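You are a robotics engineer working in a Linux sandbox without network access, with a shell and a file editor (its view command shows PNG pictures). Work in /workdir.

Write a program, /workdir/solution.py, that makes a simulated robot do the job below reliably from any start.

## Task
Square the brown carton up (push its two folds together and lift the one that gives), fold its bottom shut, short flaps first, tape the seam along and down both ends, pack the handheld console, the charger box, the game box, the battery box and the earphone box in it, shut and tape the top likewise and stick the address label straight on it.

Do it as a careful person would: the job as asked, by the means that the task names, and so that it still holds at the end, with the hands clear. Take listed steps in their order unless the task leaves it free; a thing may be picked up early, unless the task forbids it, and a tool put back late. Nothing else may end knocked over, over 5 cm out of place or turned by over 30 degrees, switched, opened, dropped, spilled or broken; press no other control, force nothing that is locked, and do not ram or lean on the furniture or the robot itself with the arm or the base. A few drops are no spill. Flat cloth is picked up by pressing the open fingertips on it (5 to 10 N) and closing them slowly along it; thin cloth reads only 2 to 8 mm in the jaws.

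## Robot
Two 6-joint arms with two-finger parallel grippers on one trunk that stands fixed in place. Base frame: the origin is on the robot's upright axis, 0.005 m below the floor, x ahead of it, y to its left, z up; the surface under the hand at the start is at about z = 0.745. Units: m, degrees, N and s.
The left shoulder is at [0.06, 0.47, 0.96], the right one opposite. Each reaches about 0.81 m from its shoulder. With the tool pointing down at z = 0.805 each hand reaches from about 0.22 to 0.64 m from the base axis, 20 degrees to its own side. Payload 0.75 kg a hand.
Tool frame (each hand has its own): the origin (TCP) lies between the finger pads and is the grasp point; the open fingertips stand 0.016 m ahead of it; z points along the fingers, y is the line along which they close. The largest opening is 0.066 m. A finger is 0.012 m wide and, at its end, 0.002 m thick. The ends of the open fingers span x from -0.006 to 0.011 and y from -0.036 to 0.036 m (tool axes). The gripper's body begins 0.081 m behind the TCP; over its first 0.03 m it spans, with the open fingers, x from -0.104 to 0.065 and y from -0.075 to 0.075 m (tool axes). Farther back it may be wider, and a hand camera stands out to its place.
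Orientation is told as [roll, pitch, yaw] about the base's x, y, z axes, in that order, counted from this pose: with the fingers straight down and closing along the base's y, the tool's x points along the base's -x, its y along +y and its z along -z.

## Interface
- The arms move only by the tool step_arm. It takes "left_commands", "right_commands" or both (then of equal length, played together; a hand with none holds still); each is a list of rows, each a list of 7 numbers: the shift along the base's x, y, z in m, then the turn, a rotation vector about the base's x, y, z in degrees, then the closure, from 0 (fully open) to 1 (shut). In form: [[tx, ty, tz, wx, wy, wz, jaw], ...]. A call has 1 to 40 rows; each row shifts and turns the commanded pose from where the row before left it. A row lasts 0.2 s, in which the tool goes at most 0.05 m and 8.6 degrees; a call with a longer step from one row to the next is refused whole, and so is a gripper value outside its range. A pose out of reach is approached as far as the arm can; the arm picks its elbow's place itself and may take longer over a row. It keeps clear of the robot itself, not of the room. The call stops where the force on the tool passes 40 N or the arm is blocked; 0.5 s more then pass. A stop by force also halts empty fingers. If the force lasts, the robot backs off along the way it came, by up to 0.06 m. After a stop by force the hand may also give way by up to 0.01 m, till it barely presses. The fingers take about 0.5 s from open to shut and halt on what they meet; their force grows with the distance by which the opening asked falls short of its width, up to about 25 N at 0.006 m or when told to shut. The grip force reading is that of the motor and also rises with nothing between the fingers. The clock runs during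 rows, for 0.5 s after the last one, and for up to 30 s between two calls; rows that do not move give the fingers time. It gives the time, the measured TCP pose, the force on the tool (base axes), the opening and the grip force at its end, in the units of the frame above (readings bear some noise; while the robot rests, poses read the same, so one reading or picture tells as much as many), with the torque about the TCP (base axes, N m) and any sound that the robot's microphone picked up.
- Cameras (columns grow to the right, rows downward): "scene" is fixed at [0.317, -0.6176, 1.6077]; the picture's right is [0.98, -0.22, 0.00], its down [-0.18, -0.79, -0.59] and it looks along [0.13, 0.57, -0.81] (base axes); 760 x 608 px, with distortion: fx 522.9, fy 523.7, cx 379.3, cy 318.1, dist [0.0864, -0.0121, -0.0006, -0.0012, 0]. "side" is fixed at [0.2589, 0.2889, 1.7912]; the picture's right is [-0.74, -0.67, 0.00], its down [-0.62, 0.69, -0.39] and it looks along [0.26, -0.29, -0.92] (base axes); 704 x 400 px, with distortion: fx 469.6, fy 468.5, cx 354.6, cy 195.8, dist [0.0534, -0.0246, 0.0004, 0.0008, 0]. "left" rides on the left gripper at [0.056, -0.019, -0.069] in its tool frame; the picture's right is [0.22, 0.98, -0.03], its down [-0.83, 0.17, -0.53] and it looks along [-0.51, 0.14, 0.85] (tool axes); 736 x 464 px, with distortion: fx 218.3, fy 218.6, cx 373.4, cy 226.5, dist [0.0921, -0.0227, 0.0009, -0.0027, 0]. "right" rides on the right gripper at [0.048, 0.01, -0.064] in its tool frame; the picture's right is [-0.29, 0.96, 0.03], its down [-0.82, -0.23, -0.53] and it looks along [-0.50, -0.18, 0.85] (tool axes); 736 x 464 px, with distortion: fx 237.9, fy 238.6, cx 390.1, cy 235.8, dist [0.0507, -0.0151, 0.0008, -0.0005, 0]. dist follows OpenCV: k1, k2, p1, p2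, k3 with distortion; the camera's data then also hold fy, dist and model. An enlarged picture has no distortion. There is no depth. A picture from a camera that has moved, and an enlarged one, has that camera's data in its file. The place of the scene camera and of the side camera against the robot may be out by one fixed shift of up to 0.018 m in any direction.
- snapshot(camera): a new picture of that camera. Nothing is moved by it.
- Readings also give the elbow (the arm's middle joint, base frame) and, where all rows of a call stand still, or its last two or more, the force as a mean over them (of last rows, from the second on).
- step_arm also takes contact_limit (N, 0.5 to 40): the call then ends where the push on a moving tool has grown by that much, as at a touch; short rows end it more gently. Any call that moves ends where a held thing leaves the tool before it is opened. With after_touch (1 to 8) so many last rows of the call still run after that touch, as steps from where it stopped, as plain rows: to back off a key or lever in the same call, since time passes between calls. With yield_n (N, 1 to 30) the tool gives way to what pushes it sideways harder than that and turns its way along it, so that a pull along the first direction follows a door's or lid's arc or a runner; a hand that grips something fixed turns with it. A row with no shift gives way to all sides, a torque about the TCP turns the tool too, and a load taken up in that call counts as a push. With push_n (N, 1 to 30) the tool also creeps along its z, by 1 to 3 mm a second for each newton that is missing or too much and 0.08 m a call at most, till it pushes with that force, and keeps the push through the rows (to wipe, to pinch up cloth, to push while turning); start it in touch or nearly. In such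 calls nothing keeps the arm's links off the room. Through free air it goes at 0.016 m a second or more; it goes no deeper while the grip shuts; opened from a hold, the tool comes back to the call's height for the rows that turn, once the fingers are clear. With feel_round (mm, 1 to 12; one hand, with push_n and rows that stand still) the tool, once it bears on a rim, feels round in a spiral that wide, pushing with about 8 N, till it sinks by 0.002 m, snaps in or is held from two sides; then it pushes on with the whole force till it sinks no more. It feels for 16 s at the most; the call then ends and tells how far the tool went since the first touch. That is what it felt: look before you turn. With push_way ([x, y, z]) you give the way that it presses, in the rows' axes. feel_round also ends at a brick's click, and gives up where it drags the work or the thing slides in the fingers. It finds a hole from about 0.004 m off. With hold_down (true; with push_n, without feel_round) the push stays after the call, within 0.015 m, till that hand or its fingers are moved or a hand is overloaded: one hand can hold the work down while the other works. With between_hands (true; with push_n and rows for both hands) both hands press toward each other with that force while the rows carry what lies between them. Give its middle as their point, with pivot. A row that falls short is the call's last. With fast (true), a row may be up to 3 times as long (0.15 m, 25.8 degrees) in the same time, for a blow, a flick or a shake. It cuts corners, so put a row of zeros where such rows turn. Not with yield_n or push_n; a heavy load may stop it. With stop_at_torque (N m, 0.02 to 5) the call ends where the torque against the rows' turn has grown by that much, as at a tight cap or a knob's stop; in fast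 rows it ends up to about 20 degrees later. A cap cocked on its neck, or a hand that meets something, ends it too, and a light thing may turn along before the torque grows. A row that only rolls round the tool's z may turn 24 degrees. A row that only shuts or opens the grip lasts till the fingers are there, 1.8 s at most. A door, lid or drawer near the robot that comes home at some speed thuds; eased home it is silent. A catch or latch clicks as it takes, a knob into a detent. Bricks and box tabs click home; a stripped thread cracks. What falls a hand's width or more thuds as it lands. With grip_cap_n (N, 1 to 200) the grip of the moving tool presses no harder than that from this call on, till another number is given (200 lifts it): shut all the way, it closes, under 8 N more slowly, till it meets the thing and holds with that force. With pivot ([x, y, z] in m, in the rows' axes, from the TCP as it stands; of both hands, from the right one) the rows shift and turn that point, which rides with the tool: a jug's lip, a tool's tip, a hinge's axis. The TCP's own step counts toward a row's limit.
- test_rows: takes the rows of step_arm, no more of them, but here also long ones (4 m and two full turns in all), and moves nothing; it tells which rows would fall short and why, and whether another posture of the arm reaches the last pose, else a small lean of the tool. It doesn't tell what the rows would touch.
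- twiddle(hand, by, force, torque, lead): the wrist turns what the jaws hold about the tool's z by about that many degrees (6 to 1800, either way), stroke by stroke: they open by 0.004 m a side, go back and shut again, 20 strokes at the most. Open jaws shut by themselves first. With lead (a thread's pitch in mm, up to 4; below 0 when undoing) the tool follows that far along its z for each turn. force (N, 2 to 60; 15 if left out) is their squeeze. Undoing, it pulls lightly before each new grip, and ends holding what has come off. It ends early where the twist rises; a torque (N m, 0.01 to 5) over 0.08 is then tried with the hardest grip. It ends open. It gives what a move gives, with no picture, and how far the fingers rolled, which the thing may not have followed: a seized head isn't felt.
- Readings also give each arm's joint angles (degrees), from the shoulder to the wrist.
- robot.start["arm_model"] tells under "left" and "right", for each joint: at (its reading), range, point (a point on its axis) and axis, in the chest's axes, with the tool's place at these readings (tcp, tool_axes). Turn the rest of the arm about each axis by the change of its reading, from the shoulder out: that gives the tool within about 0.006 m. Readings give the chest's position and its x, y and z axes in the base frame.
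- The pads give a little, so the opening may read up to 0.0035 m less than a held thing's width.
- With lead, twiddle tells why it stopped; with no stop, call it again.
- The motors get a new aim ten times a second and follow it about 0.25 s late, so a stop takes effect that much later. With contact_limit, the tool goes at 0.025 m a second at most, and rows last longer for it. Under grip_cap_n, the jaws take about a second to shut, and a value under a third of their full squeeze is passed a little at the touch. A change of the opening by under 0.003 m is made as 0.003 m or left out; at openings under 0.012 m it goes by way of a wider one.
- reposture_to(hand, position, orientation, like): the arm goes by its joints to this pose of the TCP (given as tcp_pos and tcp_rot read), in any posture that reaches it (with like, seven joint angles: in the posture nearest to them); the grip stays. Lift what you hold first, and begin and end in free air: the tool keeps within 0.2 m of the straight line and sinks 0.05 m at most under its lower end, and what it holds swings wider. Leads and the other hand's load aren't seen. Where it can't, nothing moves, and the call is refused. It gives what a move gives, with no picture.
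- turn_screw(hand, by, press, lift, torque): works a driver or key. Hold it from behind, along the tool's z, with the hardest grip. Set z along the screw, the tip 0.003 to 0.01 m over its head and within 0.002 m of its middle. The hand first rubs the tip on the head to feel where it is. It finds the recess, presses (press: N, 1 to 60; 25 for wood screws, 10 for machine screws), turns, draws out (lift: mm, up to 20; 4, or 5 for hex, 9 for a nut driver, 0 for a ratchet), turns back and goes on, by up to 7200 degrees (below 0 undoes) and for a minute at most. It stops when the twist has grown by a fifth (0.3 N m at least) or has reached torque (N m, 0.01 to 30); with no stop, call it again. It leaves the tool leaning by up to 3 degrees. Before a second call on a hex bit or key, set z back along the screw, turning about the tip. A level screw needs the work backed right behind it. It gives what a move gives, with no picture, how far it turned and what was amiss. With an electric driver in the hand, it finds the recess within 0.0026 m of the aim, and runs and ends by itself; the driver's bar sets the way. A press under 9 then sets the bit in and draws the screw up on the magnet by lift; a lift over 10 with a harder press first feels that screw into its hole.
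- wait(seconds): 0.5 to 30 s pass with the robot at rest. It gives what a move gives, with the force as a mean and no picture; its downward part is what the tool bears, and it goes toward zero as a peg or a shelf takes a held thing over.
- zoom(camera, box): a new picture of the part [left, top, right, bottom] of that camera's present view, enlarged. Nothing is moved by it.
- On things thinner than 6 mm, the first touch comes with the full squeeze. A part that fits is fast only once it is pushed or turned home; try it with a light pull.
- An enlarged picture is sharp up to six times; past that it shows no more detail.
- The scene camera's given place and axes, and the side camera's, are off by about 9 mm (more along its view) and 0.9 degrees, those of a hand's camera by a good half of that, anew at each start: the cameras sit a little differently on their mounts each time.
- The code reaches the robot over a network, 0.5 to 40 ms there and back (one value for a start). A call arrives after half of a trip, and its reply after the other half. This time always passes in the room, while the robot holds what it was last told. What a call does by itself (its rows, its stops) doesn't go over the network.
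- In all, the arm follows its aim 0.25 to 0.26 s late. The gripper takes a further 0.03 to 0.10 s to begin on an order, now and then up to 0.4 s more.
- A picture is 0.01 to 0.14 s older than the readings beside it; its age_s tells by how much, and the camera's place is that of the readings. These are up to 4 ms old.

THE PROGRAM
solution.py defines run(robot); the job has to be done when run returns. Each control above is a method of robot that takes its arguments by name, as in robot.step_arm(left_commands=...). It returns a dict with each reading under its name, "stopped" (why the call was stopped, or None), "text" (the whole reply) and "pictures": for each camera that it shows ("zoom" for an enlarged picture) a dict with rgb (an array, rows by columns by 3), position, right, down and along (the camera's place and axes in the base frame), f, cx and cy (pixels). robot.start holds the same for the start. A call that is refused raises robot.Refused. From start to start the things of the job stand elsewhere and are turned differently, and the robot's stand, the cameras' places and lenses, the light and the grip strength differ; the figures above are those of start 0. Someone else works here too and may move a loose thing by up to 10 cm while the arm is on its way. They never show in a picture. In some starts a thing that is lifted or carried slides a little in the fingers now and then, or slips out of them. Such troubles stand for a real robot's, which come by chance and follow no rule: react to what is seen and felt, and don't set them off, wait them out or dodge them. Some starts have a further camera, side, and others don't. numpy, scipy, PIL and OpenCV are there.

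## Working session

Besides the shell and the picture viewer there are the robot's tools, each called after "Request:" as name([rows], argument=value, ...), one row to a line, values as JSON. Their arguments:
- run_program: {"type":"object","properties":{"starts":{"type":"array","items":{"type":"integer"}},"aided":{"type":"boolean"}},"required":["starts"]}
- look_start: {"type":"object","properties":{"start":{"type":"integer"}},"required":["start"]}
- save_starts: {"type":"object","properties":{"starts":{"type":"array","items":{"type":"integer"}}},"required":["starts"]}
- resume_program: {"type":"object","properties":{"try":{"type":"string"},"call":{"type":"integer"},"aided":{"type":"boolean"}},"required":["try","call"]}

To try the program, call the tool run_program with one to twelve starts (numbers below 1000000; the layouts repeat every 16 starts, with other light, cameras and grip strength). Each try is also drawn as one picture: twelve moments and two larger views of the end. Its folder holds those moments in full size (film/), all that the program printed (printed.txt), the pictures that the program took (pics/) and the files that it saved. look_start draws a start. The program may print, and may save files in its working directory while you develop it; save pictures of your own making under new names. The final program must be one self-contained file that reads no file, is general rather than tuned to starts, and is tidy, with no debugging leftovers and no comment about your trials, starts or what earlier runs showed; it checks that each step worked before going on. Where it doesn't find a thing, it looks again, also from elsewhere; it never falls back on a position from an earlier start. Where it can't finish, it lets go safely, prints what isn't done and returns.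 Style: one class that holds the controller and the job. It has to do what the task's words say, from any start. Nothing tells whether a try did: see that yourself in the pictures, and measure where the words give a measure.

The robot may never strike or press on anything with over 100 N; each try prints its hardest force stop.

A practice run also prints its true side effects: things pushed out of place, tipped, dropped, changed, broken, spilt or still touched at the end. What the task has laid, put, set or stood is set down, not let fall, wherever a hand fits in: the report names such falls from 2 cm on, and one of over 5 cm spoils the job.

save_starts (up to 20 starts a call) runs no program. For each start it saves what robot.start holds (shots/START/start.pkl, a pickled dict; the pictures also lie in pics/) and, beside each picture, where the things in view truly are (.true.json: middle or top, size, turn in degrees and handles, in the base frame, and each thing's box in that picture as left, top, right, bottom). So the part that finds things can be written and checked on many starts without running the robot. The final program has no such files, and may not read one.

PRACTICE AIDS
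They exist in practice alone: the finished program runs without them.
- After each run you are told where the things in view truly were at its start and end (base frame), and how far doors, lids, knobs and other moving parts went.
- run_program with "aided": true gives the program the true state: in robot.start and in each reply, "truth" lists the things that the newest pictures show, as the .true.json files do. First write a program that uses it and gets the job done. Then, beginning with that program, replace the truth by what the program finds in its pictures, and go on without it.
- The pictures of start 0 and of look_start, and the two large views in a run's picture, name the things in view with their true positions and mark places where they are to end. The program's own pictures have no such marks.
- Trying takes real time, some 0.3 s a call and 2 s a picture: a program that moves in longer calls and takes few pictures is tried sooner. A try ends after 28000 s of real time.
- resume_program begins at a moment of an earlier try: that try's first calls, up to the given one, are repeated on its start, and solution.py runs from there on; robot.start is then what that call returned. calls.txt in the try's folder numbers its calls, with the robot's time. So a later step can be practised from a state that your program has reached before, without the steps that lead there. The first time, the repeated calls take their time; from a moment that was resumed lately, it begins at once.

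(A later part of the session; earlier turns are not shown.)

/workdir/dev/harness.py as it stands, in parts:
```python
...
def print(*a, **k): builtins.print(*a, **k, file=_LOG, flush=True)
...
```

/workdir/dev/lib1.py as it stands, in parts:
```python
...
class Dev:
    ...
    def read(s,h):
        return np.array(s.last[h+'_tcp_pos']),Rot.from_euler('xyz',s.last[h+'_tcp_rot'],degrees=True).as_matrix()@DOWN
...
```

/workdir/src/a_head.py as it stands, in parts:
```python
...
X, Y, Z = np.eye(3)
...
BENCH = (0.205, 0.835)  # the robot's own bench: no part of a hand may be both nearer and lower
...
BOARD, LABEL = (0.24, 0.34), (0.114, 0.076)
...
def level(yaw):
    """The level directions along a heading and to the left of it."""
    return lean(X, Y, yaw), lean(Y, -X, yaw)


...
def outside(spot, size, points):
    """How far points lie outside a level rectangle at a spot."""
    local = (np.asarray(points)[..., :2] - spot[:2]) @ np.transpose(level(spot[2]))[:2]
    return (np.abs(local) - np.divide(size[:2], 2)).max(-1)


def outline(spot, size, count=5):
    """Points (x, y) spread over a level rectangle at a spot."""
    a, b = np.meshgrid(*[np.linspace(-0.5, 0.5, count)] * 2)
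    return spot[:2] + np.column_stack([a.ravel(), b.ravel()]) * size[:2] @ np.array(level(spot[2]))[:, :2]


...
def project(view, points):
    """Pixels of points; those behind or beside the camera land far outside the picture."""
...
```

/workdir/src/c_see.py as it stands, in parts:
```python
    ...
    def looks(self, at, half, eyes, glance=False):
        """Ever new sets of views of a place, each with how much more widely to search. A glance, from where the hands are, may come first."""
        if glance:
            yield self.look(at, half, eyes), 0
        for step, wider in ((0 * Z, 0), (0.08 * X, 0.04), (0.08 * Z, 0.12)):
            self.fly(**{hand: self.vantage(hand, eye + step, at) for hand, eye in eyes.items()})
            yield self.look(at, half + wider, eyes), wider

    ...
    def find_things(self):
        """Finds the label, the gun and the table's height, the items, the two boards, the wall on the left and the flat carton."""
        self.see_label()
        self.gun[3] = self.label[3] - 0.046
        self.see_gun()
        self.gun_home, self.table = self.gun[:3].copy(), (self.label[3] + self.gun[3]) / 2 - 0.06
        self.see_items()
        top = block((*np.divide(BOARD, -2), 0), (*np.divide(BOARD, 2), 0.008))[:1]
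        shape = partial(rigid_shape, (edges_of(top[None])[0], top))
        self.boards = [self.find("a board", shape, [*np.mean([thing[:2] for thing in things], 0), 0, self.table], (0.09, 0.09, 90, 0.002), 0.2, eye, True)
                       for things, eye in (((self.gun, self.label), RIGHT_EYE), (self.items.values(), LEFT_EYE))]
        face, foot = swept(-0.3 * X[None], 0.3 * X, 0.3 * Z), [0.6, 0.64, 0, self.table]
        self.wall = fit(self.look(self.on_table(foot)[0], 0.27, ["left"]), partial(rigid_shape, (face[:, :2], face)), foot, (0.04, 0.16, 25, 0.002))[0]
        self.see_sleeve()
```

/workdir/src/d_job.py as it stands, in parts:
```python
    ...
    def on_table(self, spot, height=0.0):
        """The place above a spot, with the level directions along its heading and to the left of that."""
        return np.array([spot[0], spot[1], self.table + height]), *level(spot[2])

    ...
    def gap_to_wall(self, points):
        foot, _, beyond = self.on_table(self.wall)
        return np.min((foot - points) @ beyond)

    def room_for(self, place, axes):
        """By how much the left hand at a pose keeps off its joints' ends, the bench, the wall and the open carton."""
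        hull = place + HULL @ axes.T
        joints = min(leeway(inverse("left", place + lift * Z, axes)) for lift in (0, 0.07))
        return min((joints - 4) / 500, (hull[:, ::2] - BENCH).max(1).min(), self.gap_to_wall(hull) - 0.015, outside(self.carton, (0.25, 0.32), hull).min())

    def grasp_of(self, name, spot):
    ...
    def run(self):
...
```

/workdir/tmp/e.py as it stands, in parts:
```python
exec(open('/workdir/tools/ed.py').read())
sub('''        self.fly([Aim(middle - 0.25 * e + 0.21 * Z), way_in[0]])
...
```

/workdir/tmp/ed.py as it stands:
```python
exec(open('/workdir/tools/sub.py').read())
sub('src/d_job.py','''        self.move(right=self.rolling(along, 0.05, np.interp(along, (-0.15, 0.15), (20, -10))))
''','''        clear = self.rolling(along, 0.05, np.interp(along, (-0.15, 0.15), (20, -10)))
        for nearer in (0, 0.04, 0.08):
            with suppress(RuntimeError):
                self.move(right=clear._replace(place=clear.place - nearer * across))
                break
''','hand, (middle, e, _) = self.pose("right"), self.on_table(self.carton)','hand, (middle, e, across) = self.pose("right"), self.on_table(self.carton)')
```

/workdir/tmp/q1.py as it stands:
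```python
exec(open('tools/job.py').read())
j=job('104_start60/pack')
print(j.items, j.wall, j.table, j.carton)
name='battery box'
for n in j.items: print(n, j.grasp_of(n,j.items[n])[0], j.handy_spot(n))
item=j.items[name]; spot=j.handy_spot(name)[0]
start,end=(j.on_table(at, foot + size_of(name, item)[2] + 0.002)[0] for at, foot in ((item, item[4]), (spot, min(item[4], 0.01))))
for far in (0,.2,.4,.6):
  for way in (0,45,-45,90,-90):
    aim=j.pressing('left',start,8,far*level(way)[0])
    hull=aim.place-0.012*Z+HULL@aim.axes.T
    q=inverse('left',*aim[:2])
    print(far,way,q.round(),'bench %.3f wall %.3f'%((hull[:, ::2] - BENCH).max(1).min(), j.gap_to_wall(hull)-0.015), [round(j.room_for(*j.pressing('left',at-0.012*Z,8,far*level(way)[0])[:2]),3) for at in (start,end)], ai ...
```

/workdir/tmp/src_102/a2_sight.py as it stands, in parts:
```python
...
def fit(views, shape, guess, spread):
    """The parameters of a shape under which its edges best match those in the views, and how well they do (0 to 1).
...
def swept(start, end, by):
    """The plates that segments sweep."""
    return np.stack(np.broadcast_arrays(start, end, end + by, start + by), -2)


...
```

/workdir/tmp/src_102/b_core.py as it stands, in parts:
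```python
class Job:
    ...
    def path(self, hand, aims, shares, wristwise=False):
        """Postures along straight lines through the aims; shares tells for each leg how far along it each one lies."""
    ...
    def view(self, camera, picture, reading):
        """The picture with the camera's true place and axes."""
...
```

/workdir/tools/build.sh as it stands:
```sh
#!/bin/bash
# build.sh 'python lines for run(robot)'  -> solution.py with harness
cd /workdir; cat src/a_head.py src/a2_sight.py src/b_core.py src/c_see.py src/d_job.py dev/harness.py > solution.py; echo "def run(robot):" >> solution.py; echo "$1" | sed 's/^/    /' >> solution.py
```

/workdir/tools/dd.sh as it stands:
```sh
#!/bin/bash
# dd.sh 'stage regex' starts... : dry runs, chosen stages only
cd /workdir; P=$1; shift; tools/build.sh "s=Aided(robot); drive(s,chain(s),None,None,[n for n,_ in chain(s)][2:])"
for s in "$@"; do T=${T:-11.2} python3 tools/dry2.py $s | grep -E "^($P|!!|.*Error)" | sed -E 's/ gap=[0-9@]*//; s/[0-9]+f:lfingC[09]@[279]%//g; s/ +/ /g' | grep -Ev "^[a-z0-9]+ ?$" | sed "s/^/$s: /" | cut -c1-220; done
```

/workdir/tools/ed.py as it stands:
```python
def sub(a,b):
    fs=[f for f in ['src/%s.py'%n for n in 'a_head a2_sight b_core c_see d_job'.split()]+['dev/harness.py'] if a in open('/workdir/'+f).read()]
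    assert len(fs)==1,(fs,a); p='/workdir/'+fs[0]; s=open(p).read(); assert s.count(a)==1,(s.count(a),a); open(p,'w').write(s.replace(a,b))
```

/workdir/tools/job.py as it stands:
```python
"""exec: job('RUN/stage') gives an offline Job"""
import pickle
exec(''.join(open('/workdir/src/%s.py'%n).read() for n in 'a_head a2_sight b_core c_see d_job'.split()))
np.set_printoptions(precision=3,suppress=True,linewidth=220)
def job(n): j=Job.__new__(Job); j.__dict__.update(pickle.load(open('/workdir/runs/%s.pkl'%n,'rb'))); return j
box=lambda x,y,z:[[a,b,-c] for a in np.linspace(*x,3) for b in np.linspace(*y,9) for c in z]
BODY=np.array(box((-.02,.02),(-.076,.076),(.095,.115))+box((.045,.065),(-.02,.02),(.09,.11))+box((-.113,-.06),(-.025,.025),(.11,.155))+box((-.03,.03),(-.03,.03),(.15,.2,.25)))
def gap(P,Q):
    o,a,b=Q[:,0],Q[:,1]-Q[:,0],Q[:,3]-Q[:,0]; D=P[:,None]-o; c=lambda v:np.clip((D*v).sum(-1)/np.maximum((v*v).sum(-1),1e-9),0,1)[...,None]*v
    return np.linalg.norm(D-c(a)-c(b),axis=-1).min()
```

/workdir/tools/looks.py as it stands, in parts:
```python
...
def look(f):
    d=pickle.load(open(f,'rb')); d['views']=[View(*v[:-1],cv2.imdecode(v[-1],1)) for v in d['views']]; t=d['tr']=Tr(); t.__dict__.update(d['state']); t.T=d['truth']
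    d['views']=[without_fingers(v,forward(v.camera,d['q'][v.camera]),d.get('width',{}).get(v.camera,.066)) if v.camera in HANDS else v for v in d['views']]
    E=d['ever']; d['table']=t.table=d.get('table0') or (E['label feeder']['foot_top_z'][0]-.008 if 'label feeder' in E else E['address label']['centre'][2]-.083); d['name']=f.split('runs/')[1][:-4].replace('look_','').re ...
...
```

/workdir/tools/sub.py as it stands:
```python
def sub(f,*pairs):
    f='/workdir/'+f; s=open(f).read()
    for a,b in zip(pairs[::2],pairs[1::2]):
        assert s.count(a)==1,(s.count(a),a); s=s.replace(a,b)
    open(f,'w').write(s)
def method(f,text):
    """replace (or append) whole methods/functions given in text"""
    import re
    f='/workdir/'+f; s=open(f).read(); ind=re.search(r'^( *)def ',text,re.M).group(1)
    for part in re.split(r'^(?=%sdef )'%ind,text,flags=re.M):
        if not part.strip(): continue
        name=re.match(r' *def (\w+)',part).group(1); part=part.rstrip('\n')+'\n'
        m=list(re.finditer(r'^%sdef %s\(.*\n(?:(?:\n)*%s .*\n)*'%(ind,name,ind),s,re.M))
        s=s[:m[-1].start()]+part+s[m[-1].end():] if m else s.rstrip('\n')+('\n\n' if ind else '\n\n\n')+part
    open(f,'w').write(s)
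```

View /workdir/tmp/v.png

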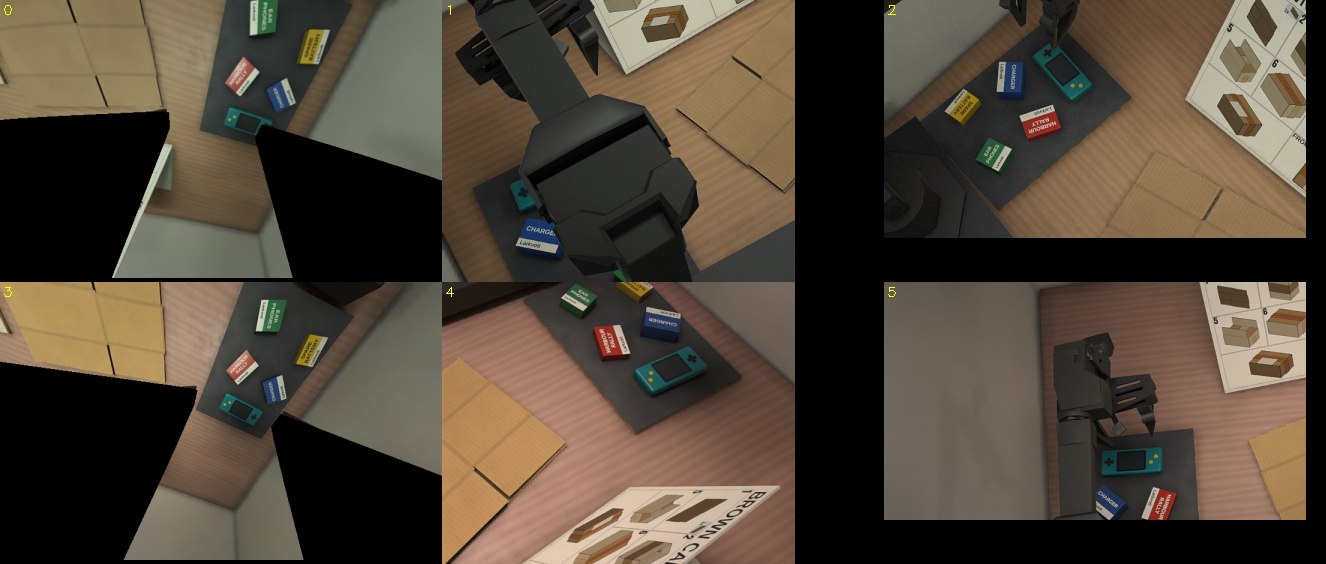

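```bash
cd /workdir && cat src/a2_sight.py
```

```text
def facing_view(view, at, half):
    """The view as a lens without distortion would give it that looks straight at a place, with a pixel to each mm there."""
    axes = tool(at - view.place, view.axes[:, 1])
    rgb, seen = resample(view, grid(at, *axes.T[:2], half, half, 0.001))
    return View(view.camera, view.place, axes, (1000 * np.linalg.norm(at - view.place),) * 2, (1000 * half,) * 2, [0] * 4, rgb * seen[..., None])


def edge_fields(view):
    """For each of the blurs, how clearly an edge runs through each pixel, as a complex number at twice the edge's angle."""
    logs = np.log(cv2.GaussianBlur(view.rgb.astype(np.float32), None, 1) + 15)
    logs += 1.5 * (logs - logs.mean(2, keepdims=True))
    slope = cv2.Sobel(logs, -1, 0, 1) - 1j * cv2.Sobel(logs, -1, 1, 0)
    field = (slope ** 2).mean(2) / ((np.abs(slope) ** 2).mean(2) + FAINT ** 2)
    field *= cv2.erode(view.rgb.any(2).astype(np.uint8), np.ones((11, 11)), borderValue=0)
    field = np.dstack([field.real, field.imag])
    fields = {blur: np.hypot(blur, 1.5) / 1.5 * (cv2.GaussianBlur(field, None, blur) - cv2.blur(field, (6 * blur + 13,) * 2)) for blur in BLURS}
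    return {blur: np.pad(field[1:-1, 1:-1] @ np.complex64([1, 1j]), 1) for blur, field in fields.items()}


def unhidden(view, plates, points):
    """Which points no plate (a parallelogram, by its corners) hides from a view."""
    sides = np.stack([plates[:, 1] - plates[:, 0], plates[:, 3] - plates[:, 0], view.place - plates[:, 0]], 1)
    near = points + 0.004 * unit(view.place - points)
    local = np.einsum("...pi,pij->...pj", near[..., None, :] - plates[:, 0], np.linalg.pinv(sides))
    return ~((local[..., 2] < 0) & (np.abs(local[..., :2] / (1 - local[..., 2:]) - 0.5) < 0.49).all(-1)).any(-1)


def edges_of(plates):
    return np.stack([plates, np.roll(plates, -1, -2)], -2).reshape(len(plates), -1, 2, 3)


def fit(views, shape, guess, spread):
    """The parameters of a shape under which its edges best match those in the views, and how well they do (0 to 1).

    The shape turns rows of parameters into line segments and the plates that hide them."""
    rng, guess, spread = np.random.default_rng(0), np.array(guess, float), np.array(spread, float)
    lines = shape(np.vstack([guess, guess + np.diag(spread) / 100]))[0]
    lever = 100 * np.abs(lines[1:] - lines[0]).max((1, 2, 3))
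    middle, lengths = lines[0].mean((0, 1)), np.linalg.norm(lines[0, :, 1] - lines[0, :, 0], axis=1)
    views = [facing_view(view, middle, round(np.linalg.norm(lines[0] - middle, axis=2).max() + spread[0] + 0.02, 2)) for view in views]
    fields = [edge_fields(view) for view in views]
    counts = np.ceil(200 * lengths / lengths.sum()).astype(int)
    line, share = np.repeat(np.arange(len(counts)), counts), np.float32(np.concatenate([(np.arange(n) + rng.uniform(0.2, 0.8)) / n for n in counts]))

    def scores(tries, blur):
        lines, plates = shape(tries)
        points = lines[0, line, 0] + share[:, None] * (lines[0, line, 1] - lines[0, line, 0])
        total, weight = 0, 0
        for view, field in zip(views, fields):
            shown = unhidden(view, plates[0], points)
            local = np.float32((lines - view.place) @ view.axes)
            ends = (local[..., 0] + 1j * local[..., 1]) * np.float32(view.focal[0]) / np.maximum(local[..., 2], 0.01)
            run = ends[..., 1] - ends[..., 0]
            pixels = ends[:, line[shown], 0] + share[shown] * run[:, line[shown]]
            row, column = (np.clip(part + np.float32(view.centre[0] + 0.5), 0, len(view.rgb) - 1).astype(np.int32) for part in (pixels.imag, pixels.real))
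            total += (field[blur][row, column] * ((run.conj() / (np.abs(run) + 1e-3)) ** 2)[:, line[shown]]).real.sum(1)
            weight += view.rgb[row[0], column[0]].any(1).sum()
        return total / max(weight, 1)

    best, count = guess[None], int(np.clip(np.prod(lever[:3] / 0.007), 1000, 16000))
    tries = guess + spread * rng.uniform(-1, 1, (count, len(guess))) * np.minimum(rng.uniform(0, 6, (count, 1)), 1)
    for blur, step, keep in ROUNDS:
        tries = np.vstack([best, np.clip(tries, guess - spread, guess + spread)])
        score = scores(tries, blur)
        order = np.argsort(-score)
        cells = np.round((tries[order] - guess)[:, :3] / np.maximum(spread[:3], 1e-9) * lever[:3] / (step / 1000))
        best = tries[order[np.sort(np.unique(cells, axis=0, return_index=True)[1])[:keep]]]
        noise = rng.standard_t(1.5, (400, len(guess))) * (rng.random((400, len(guess))) < 3 / (len(guess) + 1))
        tries = best[np.arange(400) % len(best)] + noise * spread * np.minimum(step / 1000 / np.maximum(lever, 1e-9), 0.5)
    return best[0], score.max()


def placed(rows, points, height=0.0):
    """Points in a thing's own axes (one set for each row, or one for all) at the spots with which the rows begin."""
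    axes = np.stack([*level(rows[:, 2]), np.tile(Z, (len(rows), 1))], 1)
    flat = np.reshape(points, (len(points), -1, 3)) @ axes + (rows[:, :3] * [1, 1, 0] + np.multiply.outer(height, Z))[:, None]
    return flat.reshape(len(rows), *np.shape(points)[1:])


def swept(start, end, by):
    """The plates that segments sweep."""
    return np.stack(np.broadcast_arrays(start, end, end + by, start + by), -2)


def block(low, high):
    """The top and the sides of an upright block."""
    ring = np.array([[low[0], low[1], low[2]], [high[0], low[1], low[2]], [high[0], high[1], low[2]], [low[0], high[1], low[2]]], float)
    rise = (high[2] - low[2]) * Z
    return np.vstack([[ring + rise], swept(ring, np.roll(ring, -1, 0), rise)])


def circle(middle, radius, count=18):
    ring = middle + radius * level(np.linspace(0, 360, count + 1))[0]
    return np.stack([ring[:-1], ring[1:]], 1)


def sleeve_shape(rows, rim):
    """The carton as it lies on one wall: x, y, heading, the angle of the side walls, and the table's height."""
    rise = 0.152 * lean(X, Z, np.maximum(rows[:, 3], 2))[:, None] + 0.002 * Z
    start = 0.111 * np.outer([-1, 1, 1, -1], X) + rise * np.array([[0], [0], [1], [1]]) + np.outer([3, 3, 3, 7], Z) / 1000
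    end = np.roll(start, -1, 1)
    inset = 0.004 * unit(end - start)
    walls = placed(rows, swept(start - DEEP / 2 * Y, end - DEEP / 2 * Y, DEEP * Y), rows[:, 4])
    plates = placed(rows, swept(start + inset - 0.126 * Y, end - inset - 0.126 * Y, (rim + 0.077) * Y), rows[:, 4])
    slots = np.stack([plates[:, 3, ::3], plates[:, 3, ::3] * 0.7 + plates[:, 3, ::-3] * 0.3], 2)
    return np.hstack([edges_of(plates), edges_of(walls)[:, 8::2], slots, slots]), plates


def carton_shape(rows, table, rim):
    """The standing carton: x, y, heading, shear, and the angles of the near, far, left and right flap."""
    along, across = np.tile(X, (len(rows), 1)), level(rows[:, 3])[1]
    ring = np.stack([a * (LONG / 2 + 0.001) * along + b * (SHORT / 2 + 0.002) * across for a, b in ((-1, -1), (-1, 1), (1, 1), (1, -1))], 1) + rim * Z
    start, end = ring[:, [0, 2, 1, 3]], ring[:, [1, 3, 2, 0]]
    hinge = unit(end - start)
    flaps = swept(start + 0.004 * hinge, end - 0.004 * hinge, FLAP * lean(Z, np.cross(hinge, Z), np.clip(rows[:, 4:], -90, 90)))
    flaps[:, :2] -= 0.003 * Z
    plates = placed(rows, np.hstack([swept(start, end, -rim * Z), flaps]), table)
    return edges_of(plates), plates


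def item_shape(rows, name, table):
    """An item: x, y, heading, its size as a share of the usual one, the height of its foot, its roll and pitch, and the face that it lies on."""
    plates, sizes = block((-0.5, -0.5, -0.5), (0.5, 0.5, 0.5)), np.outer(rows[:, 3] / rows[0, 3], size_of(name, rows[0]))
    if "console" in name and not rows[0, 7]:
        plates = np.vstack([plates * [1, 1, 0.7], *[plates[:1] * SCREEN] * 2])
    tilted = plates * sizes[:, None, None] @ turn(-rows[:, 5:] * [1, 1, 0])[:, None]
    plates = placed(rows, tilted, table + rows[:, 4] + sizes[:, 2] / 2)
    return edges_of(plates), plates


def gun_body():
    """The gun's lines and plates in its own axes."""
    handle, hub = block((-0.153, -0.027, -0.015), (-0.024, -0.007, 0.015)), block(ROLL - 0.046, ROLL + [0.046, 0.046, 0.02])[:1]
    roll, roller = circle(ROLL + 0.024 * Z, 0.054), circle(ROLLER + 0.026 * Z, 0.012, 10)
    tape = swept(np.array([[0.085, 0.0335, -0.024]]), np.array([0.131, -0.056, -0.024]), 0.048 * Z)
    lines = [edges_of(np.vstack([handle[:1], handle[:1] - 0.03 * Z, tape])[None])[0], roll, roll - 0.048 * Z, circle(ROLL + 0.024 * Z, 0.0375), roller, roller]
    return np.vstack(lines), np.vstack([handle, tape, hub, hub - 0.04 * Z, swept(roll[:, 0], roll[:, 1], -0.048 * Z)])


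def feeder_body():
    """The lines and plates of the feeder with its label, in the label's axes."""
    label = block((-LABEL[0] / 2, -LABEL[1] / 2, 0), (LABEL[0] / 2, LABEL[1] / 2, 0))[:1]
    feeder = block((-0.026, -0.058, -0.075), (0.084, 0.058, -0.003))
    return edges_of(np.vstack([label, label, label, feeder[:1]])[None])[0], np.vstack([label, feeder])


def fingers_body():
    """The lines and plates of the open fingers, in the tool's axes."""
    corners = np.array([[[x, side * (0.033 + y), -back] for x, y in ((-half, inner), (half, inner), (half, outer), (-half, outer))]
                        for back, half, inner, outer in ((0, 0.002, 0, 0.003), (0.07, 0.026, 0.005, 0.029)) for side in (-1, 1)])
    tips, roots = corners[:2], corners[2:]
    return np.stack([tips, roots], 2).reshape(-1, 2, 3), swept(tips[:, 0], tips[:, 1], -0.07 * Z)


def rigid_shape(body, rows):
    """A rigid body that lies level: x, y, heading and height."""
    return [placed(rows, part[None], rows[:, 3]) for part in body]


def without_fingers(view, arm, width):
    """A hand camera's view with its own fingers blacked out."""
    rgb, back = view.rgb.copy(), np.linspace(0, 0.09, 30)[:, None]
    for side in (-1, 1):
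        finger = np.vstack([(x * (0.006 + 0.33 * back) * X + side * (width / 2 + y) * Y - back * Z) for x in (-1, 1) for y in (0.08 * back - 0.001, 0.003 + 0.6 * back)])
        finger = arm.place + finger @ arm.axes.T
        cv2.fillConvexPoly(rgb, cv2.convexHull(np.int32(project(view, finger[(finger - view.place) @ view.axes[:, 2] > 0.01]))), 0)
    return view._replace(rgb=rgb)


def hue_match(rgb, hue):
    """How strongly each pixel has a hue."""
    hues, saturation, value = cv2.split(cv2.cvtColor(np.float32(rgb / 255), cv2.COLOR_RGB2HSV))
    return np.exp(-(wrap(hues - hue) / 20) ** 2) * saturation ** 3 * np.clip(value * 10 - 1, 0, 1)


def patches(views, hue, middle, half, count):
    """The places (x, y) of the strongest patches of a hue in a level rectangle."""
    points = grid(middle, X, Y, *half, 0.003)
    strength = sum(hue_match(rgb, hue) * seen for rgb, seen in (resample(view, points) for view in views))
    strength = cv2.GaussianBlur(strength, None, 6) - cv2.GaussianBlur(strength, None, 16)
    peaks = (strength == cv2.dilate(strength, np.ones((25, 25)))) & (strength >= 0.4 * strength.max())
    return points[peaks][np.argsort(-strength[peaks])[:count], :2]


def loose_shape(body, place, axes, rows):
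    """A rigid body in the air: its shift and turn, in its own axes, from a pose."""
    turned = (axes @ turn(rows[:, 3:])).transpose(0, 2, 1)[:, None]
    return [(place + rows[:, :3] @ axes.T)[:, None, None] + part @ turned for part in body]


def label_shape(rows):
    """A label that droops from its near end: x, y and heading as if it lay level, its height, its droop and its roll."""
    slopes = rows[:, 4:5] * (1 - np.linspace(1, 0, 6) ** 3)
    spine = np.cumsum(np.pad(LABEL[0] / 6 * lean(X, -Z, slopes), ((0, 0), (1, 0), (0, 0))), 1) - LABEL[0] / 2 * X
    across = LABEL[1] * lean(Y, -Z, rows[:, 5:6])
    plates = placed(rows, swept(spine[:, :-1] - across / 2, spine[:, 1:] - across / 2, across), rows[:, 3])
    return edges_of(plates)[:, [3, 21, *range(0, 24, 2)]], plates


def tape_contrast(view, places, normals, across):
    """By how much the colour at places along a strip differs from that on both sides of it; NaN where the view does not show them."""
    rgb, seen = resample(view, places[:, None] + np.add.outer([-0.042, 0, 0.042], np.linspace(-0.01, 0.01, 9)).reshape(-1, 1) * across)
    bands = np.log(rgb.reshape(len(places), 3, -1, 3).mean(2) + 15)
    bands += 1.5 * (bands - bands.mean(2, keepdims=True))
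    shown = (seen & rgb.any(2) & (rgb[..., 1] < 245)).all(1) & (np.sum(unit(view.place - places) * normals, 1) > 0.15)
    return np.where(shown, np.linalg.norm(bands[:, ::2] - bands[:, 1:2], axis=2).min(1), np.nan)
```

```bash
cd /workdir && sed -i 's/105_start76/104_start60/' tmp/q1.py && python3 tmp/q1.py | sed 's/np.float64//g' | cut -c1-150
```

```text
{'handheld console': array([  0.448,   0.542, -88.809,   0.99 ,   0.011,   0.   ,   0.   ,   0.   ]), 'charger box': array([ 0.358,  0.59 , 48.861,  0
handheld console 0.041090153611764324 (array([  0.448,   0.542, -88.809]), False)
charger box 0.030634085975144443 (array([ 0.358,  0.59 , 48.861]), False)
game box 0.023787037880395108 (array([  0.351,   0.488, -19.51 ]), False)
battery box 0.005602271790333626 (array([ 0.253,  0.609, 16.351]), False)
earphone box 0.009110683382615826 (array([ 0.243,  0.487, 24.157]), False)
0 0 [ 36.   7. 145.   0.  28.  -0.] bench -0.004 wall 0.001 [(-0.004), (-0.004)] [ 0.  0. -1.] [-0.813 -0.582  0.   ]
0 45 [ 36.   7. 145.   0.  28.  -0.] bench -0.004 wall 0.001 [(-0.004), (-0.004)] [ 0.  0. -1.] [-0.813 -0.582  0.   ]
0 -45 [ 36.   7. 145.   0.  28.  -0.] bench -0.004 wall 0.001 [(-0.004), (-0.004)] [ 0.  0. -1.] [-0.813 -0.582  0.   ]
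0 90 [ 36.   7. 145.   0.  28.  -0.] bench -0.004 wall 0.001 [(-0.004), (-0.004)] [ 0.  0. -1.] [-0.813 -0.582  0.   ]
0 -90 [ 36.   7. 145.   0.  28.  -0.] bench -0.004 wall 0.001 [(-0.004), (-0.004)] [ 0.  0. -1.] [-0.813 -0.582  0.   ]
0.2 0 [ 36.   7. 145.   0.  28.  16.] bench 0.009 wall 0.006 [(0.006), (0.006)] [ 0.  0. -1.] [-0.943 -0.332  0.   ]
0.2 45 [ 36.   7. 145.   0.  28.  -4.] bench -0.006 wall -0.005 [(-0.006), (-0.006)] [ 0.  0. -1.] [-0.767 -0.641  0.   ]
0.2 -45 [ 36.   7. 145.   0.  28.  36.] bench 0.014 wall -0.001 [(-0.001), (-0.001)] [ 0.  0. -1.] [-1.     0.009  0.   ]
0.2 90 [ 36.   7. 145.   0.  28. -25.] bench -0.006 wall -0.029 [(-0.029), (-0.029)] [ 0.  0. -1.] [-0.496 -0.868  0.   ]
0.2 -90 [ 36.   7. 145.   0.  28.  53.] bench 0.011 wall -0.001 [(-0.001), (-0.001)] [ 0.  0. -1.] [-0.953  0.303  0.   ]
0.4 0 [  49.    4.  161. -112.   15.  146.] bench -0.023 wall 0.007 [(-0.023), (-0.023)] [ 0.415  0.097 -0.905] [-0.881 -0.206 -0.426]
0.4 45 [  31.    5.  166.  165.   21. -175.] bench -0.031 wall 0.032 [(-0.031), (-0.031)] [ 0.375  0.332 -0.866] [-0.648 -0.574 -0.5  ]
0.4 -45 [ 39.   6. 147. -10.  25.  65.] bench 0.006 wall -0.004 [(-0.004), (-0.004)] [ 0.084 -0.025 -0.996] [-0.953  0.289 -0.087]
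0.4 90 [  24.    4.  155.   60.   16. -104.] bench -0.016 wall 0.001 [(-0.016), (-0.016)] [ 0.107  0.299 -0.948] [-0.321 -0.892 -0.317]
0.4 -90 [ 36.   7. 145.   0.  28.  89.] bench -0.006 wall 0.010 [(-0.006), (-0.006)] [ 0.  0. -1.] [-0.595  0.804  0.   ]
0.6 0 [  62.   12.  166. -126.   37.  178.] bench -0.045 wall 0.004 [(-0.045), (-0.045)] [ 0.606  0.106 -0.788] [-0.776 -0.136 -0.616]
0.6 45 [ 27.  12. 171. 166.  41. 179.] bench -0.044 wall 0.044 [(-0.044), (-0.044)] [ 0.455  0.415 -0.788] [-0.583 -0.531 -0.616]
0.6 -45 [ 69.  16. 151. -70.  41. 159.] bench -0.045 wall -0.026 [(-0.045), (-0.045)] [ 0.559 -0.258 -0.788] [-0.715  0.331 -0.616]
0.6 90 [   4.   13.  160.  100.   36. -169.] bench -0.026 wall 0.047 [(-0.026), (-0.026)] [ 0.156  0.596 -0.788] [-0.2   -0.762 -0.616]
0.6 -90 [ 40.   8. 144. -10.  31. 117.] bench -0.009 wall 0.001 [(-0.009), (-0.009)] [ 0.037 -0.088 -0.995] [-0.385  0.918 -0.096]
```

```bash
cd /workdir && rm -rf tmp/src_105 && cp -r src tmp/src_105 && cat > tmp/e1.py <<'E'
exec(open('tools/ed.py').read())
sub('''def without_fingers(view, arm, width):
    """A hand camera's view with its own fingers blacked out."""
    rgb, back = view.rgb.copy(), np.linspace(0, 0.09, 30)[:, None]
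''','''def without(view, corners):
    """The view with a convex body blacked out."""
    pixels = project(view, corners[(corners - view.place) @ view.axes[:, 2] > 0.01])
    return view._replace(rgb=cv2.fillConvexPoly(view.rgb.copy(), cv2.convexHull(np.int32(pixels)), 0)) if len(pixels) else view


def without_fingers(view, arm, width):
    back = np.linspace(0, 0.09, 30)[:, None]
''')
sub('''        finger = arm.place + finger @ arm.axes.T
        cv2.fillConvexPoly(rgb, cv2.convexHull(np.int32(project(view, finger[(finger - view.place) @ view.axes[:, 2] > 0.01]))), 0)
    return view._replace(rgb=rgb)
''','''        view = without(view, arm.place + finger @ arm.axes.T)
    return view
''')
sub('''        self.wall = fit(self.look(self.on_table(foot)[0], 0.27, ["left"]), partial(rigid_shape, (face[:, :2], face)), foot, (0.04, 0.16, 25, 0.002))[0]
''','''        board = np.insert(outline(self.boards[1], np.add(BOARD, 0.016)), 2, self.table, 1)
        views = [without(view, board) for view in self.look(self.on_table(foot)[0], 0.27, ["left"])]
        self.wall = fit(views, partial(rigid_shape, (face[:, :2], face)), foot, (0.04, 0.16, 25, 0.002))[0]
''')
sub('''        return min((joints - 4) / 500, (hull[:, ::2] - BENCH).max(1).min(), self.gap_to_wall(hull) - 0.015, outside(self.carton, (0.25, 0.32), hull).min())
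''','''        bench = (hull[:, ::2] - BENCH).max(1).min()
        return min((joints - 4) / 500, bench, 20 * bench, self.gap_to_wall(hull) - 0.015, outside(self.carton, (0.25, 0.32), hull).min())
''')
sub('''keeps off its joints' ends, the bench, the wall and the open carton."""''','''keeps off its joints' ends, the wall, the open carton and, above all, the bench."""''')
E
python3 tmp/e1.py; cat > tmp/q2.py <<'E'
exec(open('/workdir/tools/looks.py').read())
import re
from multiprocessing import Pool
def one(run):
    m=re.search(r'wall (\[.*?\]) boards (\[\[.*?\]\]) table ([\d.]+)',open(run+'/log.txt').read())
    if not m: return
    old,boards,table=eval(m[1]),eval(m[2]),float(m[3])/1000
    fs=sorted(glob.glob(run+'/look_*_table.pkl')); d=look(fs[-2])
    b=np.array(boards[1])/[1000,1000,1,1000]
    face, foot = swept(-0.3 * X[None], 0.3 * X, 0.3 * Z), [0.6, 0.64, 0, table]
    board = np.insert(outline(b, np.add(BOARD, 0.016)), 2, table, 1)
    w,s=fit([without(v,board) for v in d['views']], partial(rigid_shape, (face[:, :2], face)), foot, (0.04, 0.16, 25, 0.002))
    y=lambda w,k: round((w[1]/k+(0.45-w[0]/k)*np.tan(np.radians(w[2])))*1000)
    gap=((w[:2]-board[:,:2])@level(w[2])[1][:2]).min()+.008
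    return int(run.split('start')[1])%16, run[-12:], len(d['views']), 'old',y(old,1000),old[2],'new',y(w,1),round(w[2]),round(float(s),2),'gap',round(gap*1000)
runs=[r_ for r_ in sorted(glob.glob('/workdir/runs/*')) if glob.glob(r_+'/look_*_table.pkl') and os.path.exists(r_+'/log.txt')]
with Pool(6) as p:
    for x in sorted(filter(None,p.map(one,runs))): print(*x)
E
python3 tmp/q2.py
```

```text
0 /105_start64 3 old 543 -18 new 596 -15 0.35 gap 57
0 s/095_start0 3 old 596 -15 new 596 -15 0.44 gap 57
1 /097_start33 3 old 615 -7 new 613 -7 0.39 gap 68
1 /102_start49 3 old 613 -7 new 612 -7 0.43 gap 68
2 /097_start34 3 old 640 -11 new 640 -11 0.28 gap 8
2 /102_start50 3 old 640 -11 new 642 -11 0.32 gap 10
3 /102_start51 3 old 644 -15 new 644 -15 0.28 gap 39
3 /104_start67 3 old 642 -15 new 643 -15 0.34 gap 40
3 /105_start83 3 old 644 -15 new 645 -15 0.3 gap 40
3 s/095_start3 3 old 644 -15 new 644 -15 0.4 gap 40
4 /102_start52 3 old 598 -13 new 597 -13 0.33 gap 53
5 /102_start53 3 old 608 -4 new 610 -4 0.39 gap 46
5 /104_start69 3 old 606 -4 new 607 -4 0.34 gap 43
5 s/097_start5 3 old 609 -4 new 609 -4 0.37 gap 46
6 /104_start54 3 old 707 7 new 706 7 0.44 gap 84
7 /102_start55 3 old 629 -11 new 627 -10 0.34 gap 139
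8 /104_start56 3 old 655 4 new 653 4 0.39 gap 29
9 /105_start57 3 old 636 0 new 637 0 0.43 gap 40
10 /095_start10 3 old 659 -4 new 659 -4 0.42 gap 16
10 /097_start10 3 old 658 -4 new 659 -4 0.41 gap 16
10 /105_start58 3 old 658 -4 new 658 -4 0.37 gap 15
11 /095_start11 3 old 637 -7 new 637 -7 0.38 gap 77
11 /104_start59 3 old 638 -7 new 639 -7 0.36 gap 78
12 /104_start60 3 old 727 7 new 726 7 0.41 gap 47
12 /105_start76 3 old 663 3 new 725 7 0.39 gap 47
13 /105_start61 3 old 653 3 new 653 3 0.39 gap 27
14 /095_start14 3 old 644 -11 new 644 -11 0.36 gap 19
14 /097_start14 3 old 644 -11 new 644 -11 0.37 gap 19
15 /095_start15 3 old 671 -2 new 670 -2 0.45 gap 69
15 /097_start15 3 old 673 -2 new 673 -2 0.42 gap 69
```

```bash
cd /workdir && tools/dd.sh nothing; python3 tools/mc.py 150 1 | tail -5
```

```text
0 game [ 0.734  0.389 53.378] wall 0.058 1  {'wall': (0.001, 'drag')}
0 batt [  0.787   0.233 -85.929] wall 0.190 0 the left hand cannot get to [0.72 0.26 0.83] move {}
0 game [ 0.698  0.405 -7.546] wall 0.055 1  {'wall': (-0.002, 'drag')}
0 earp [ 0.713  0.403 58.407] wall 0.051 1  {'wall': (-0.002, 'drag')}
[0, 1, 2, 3, 4, 5, 6, 7, 8, 9, 10, 11, 12, 13, 14, 15] 5 147 [93 54]
```

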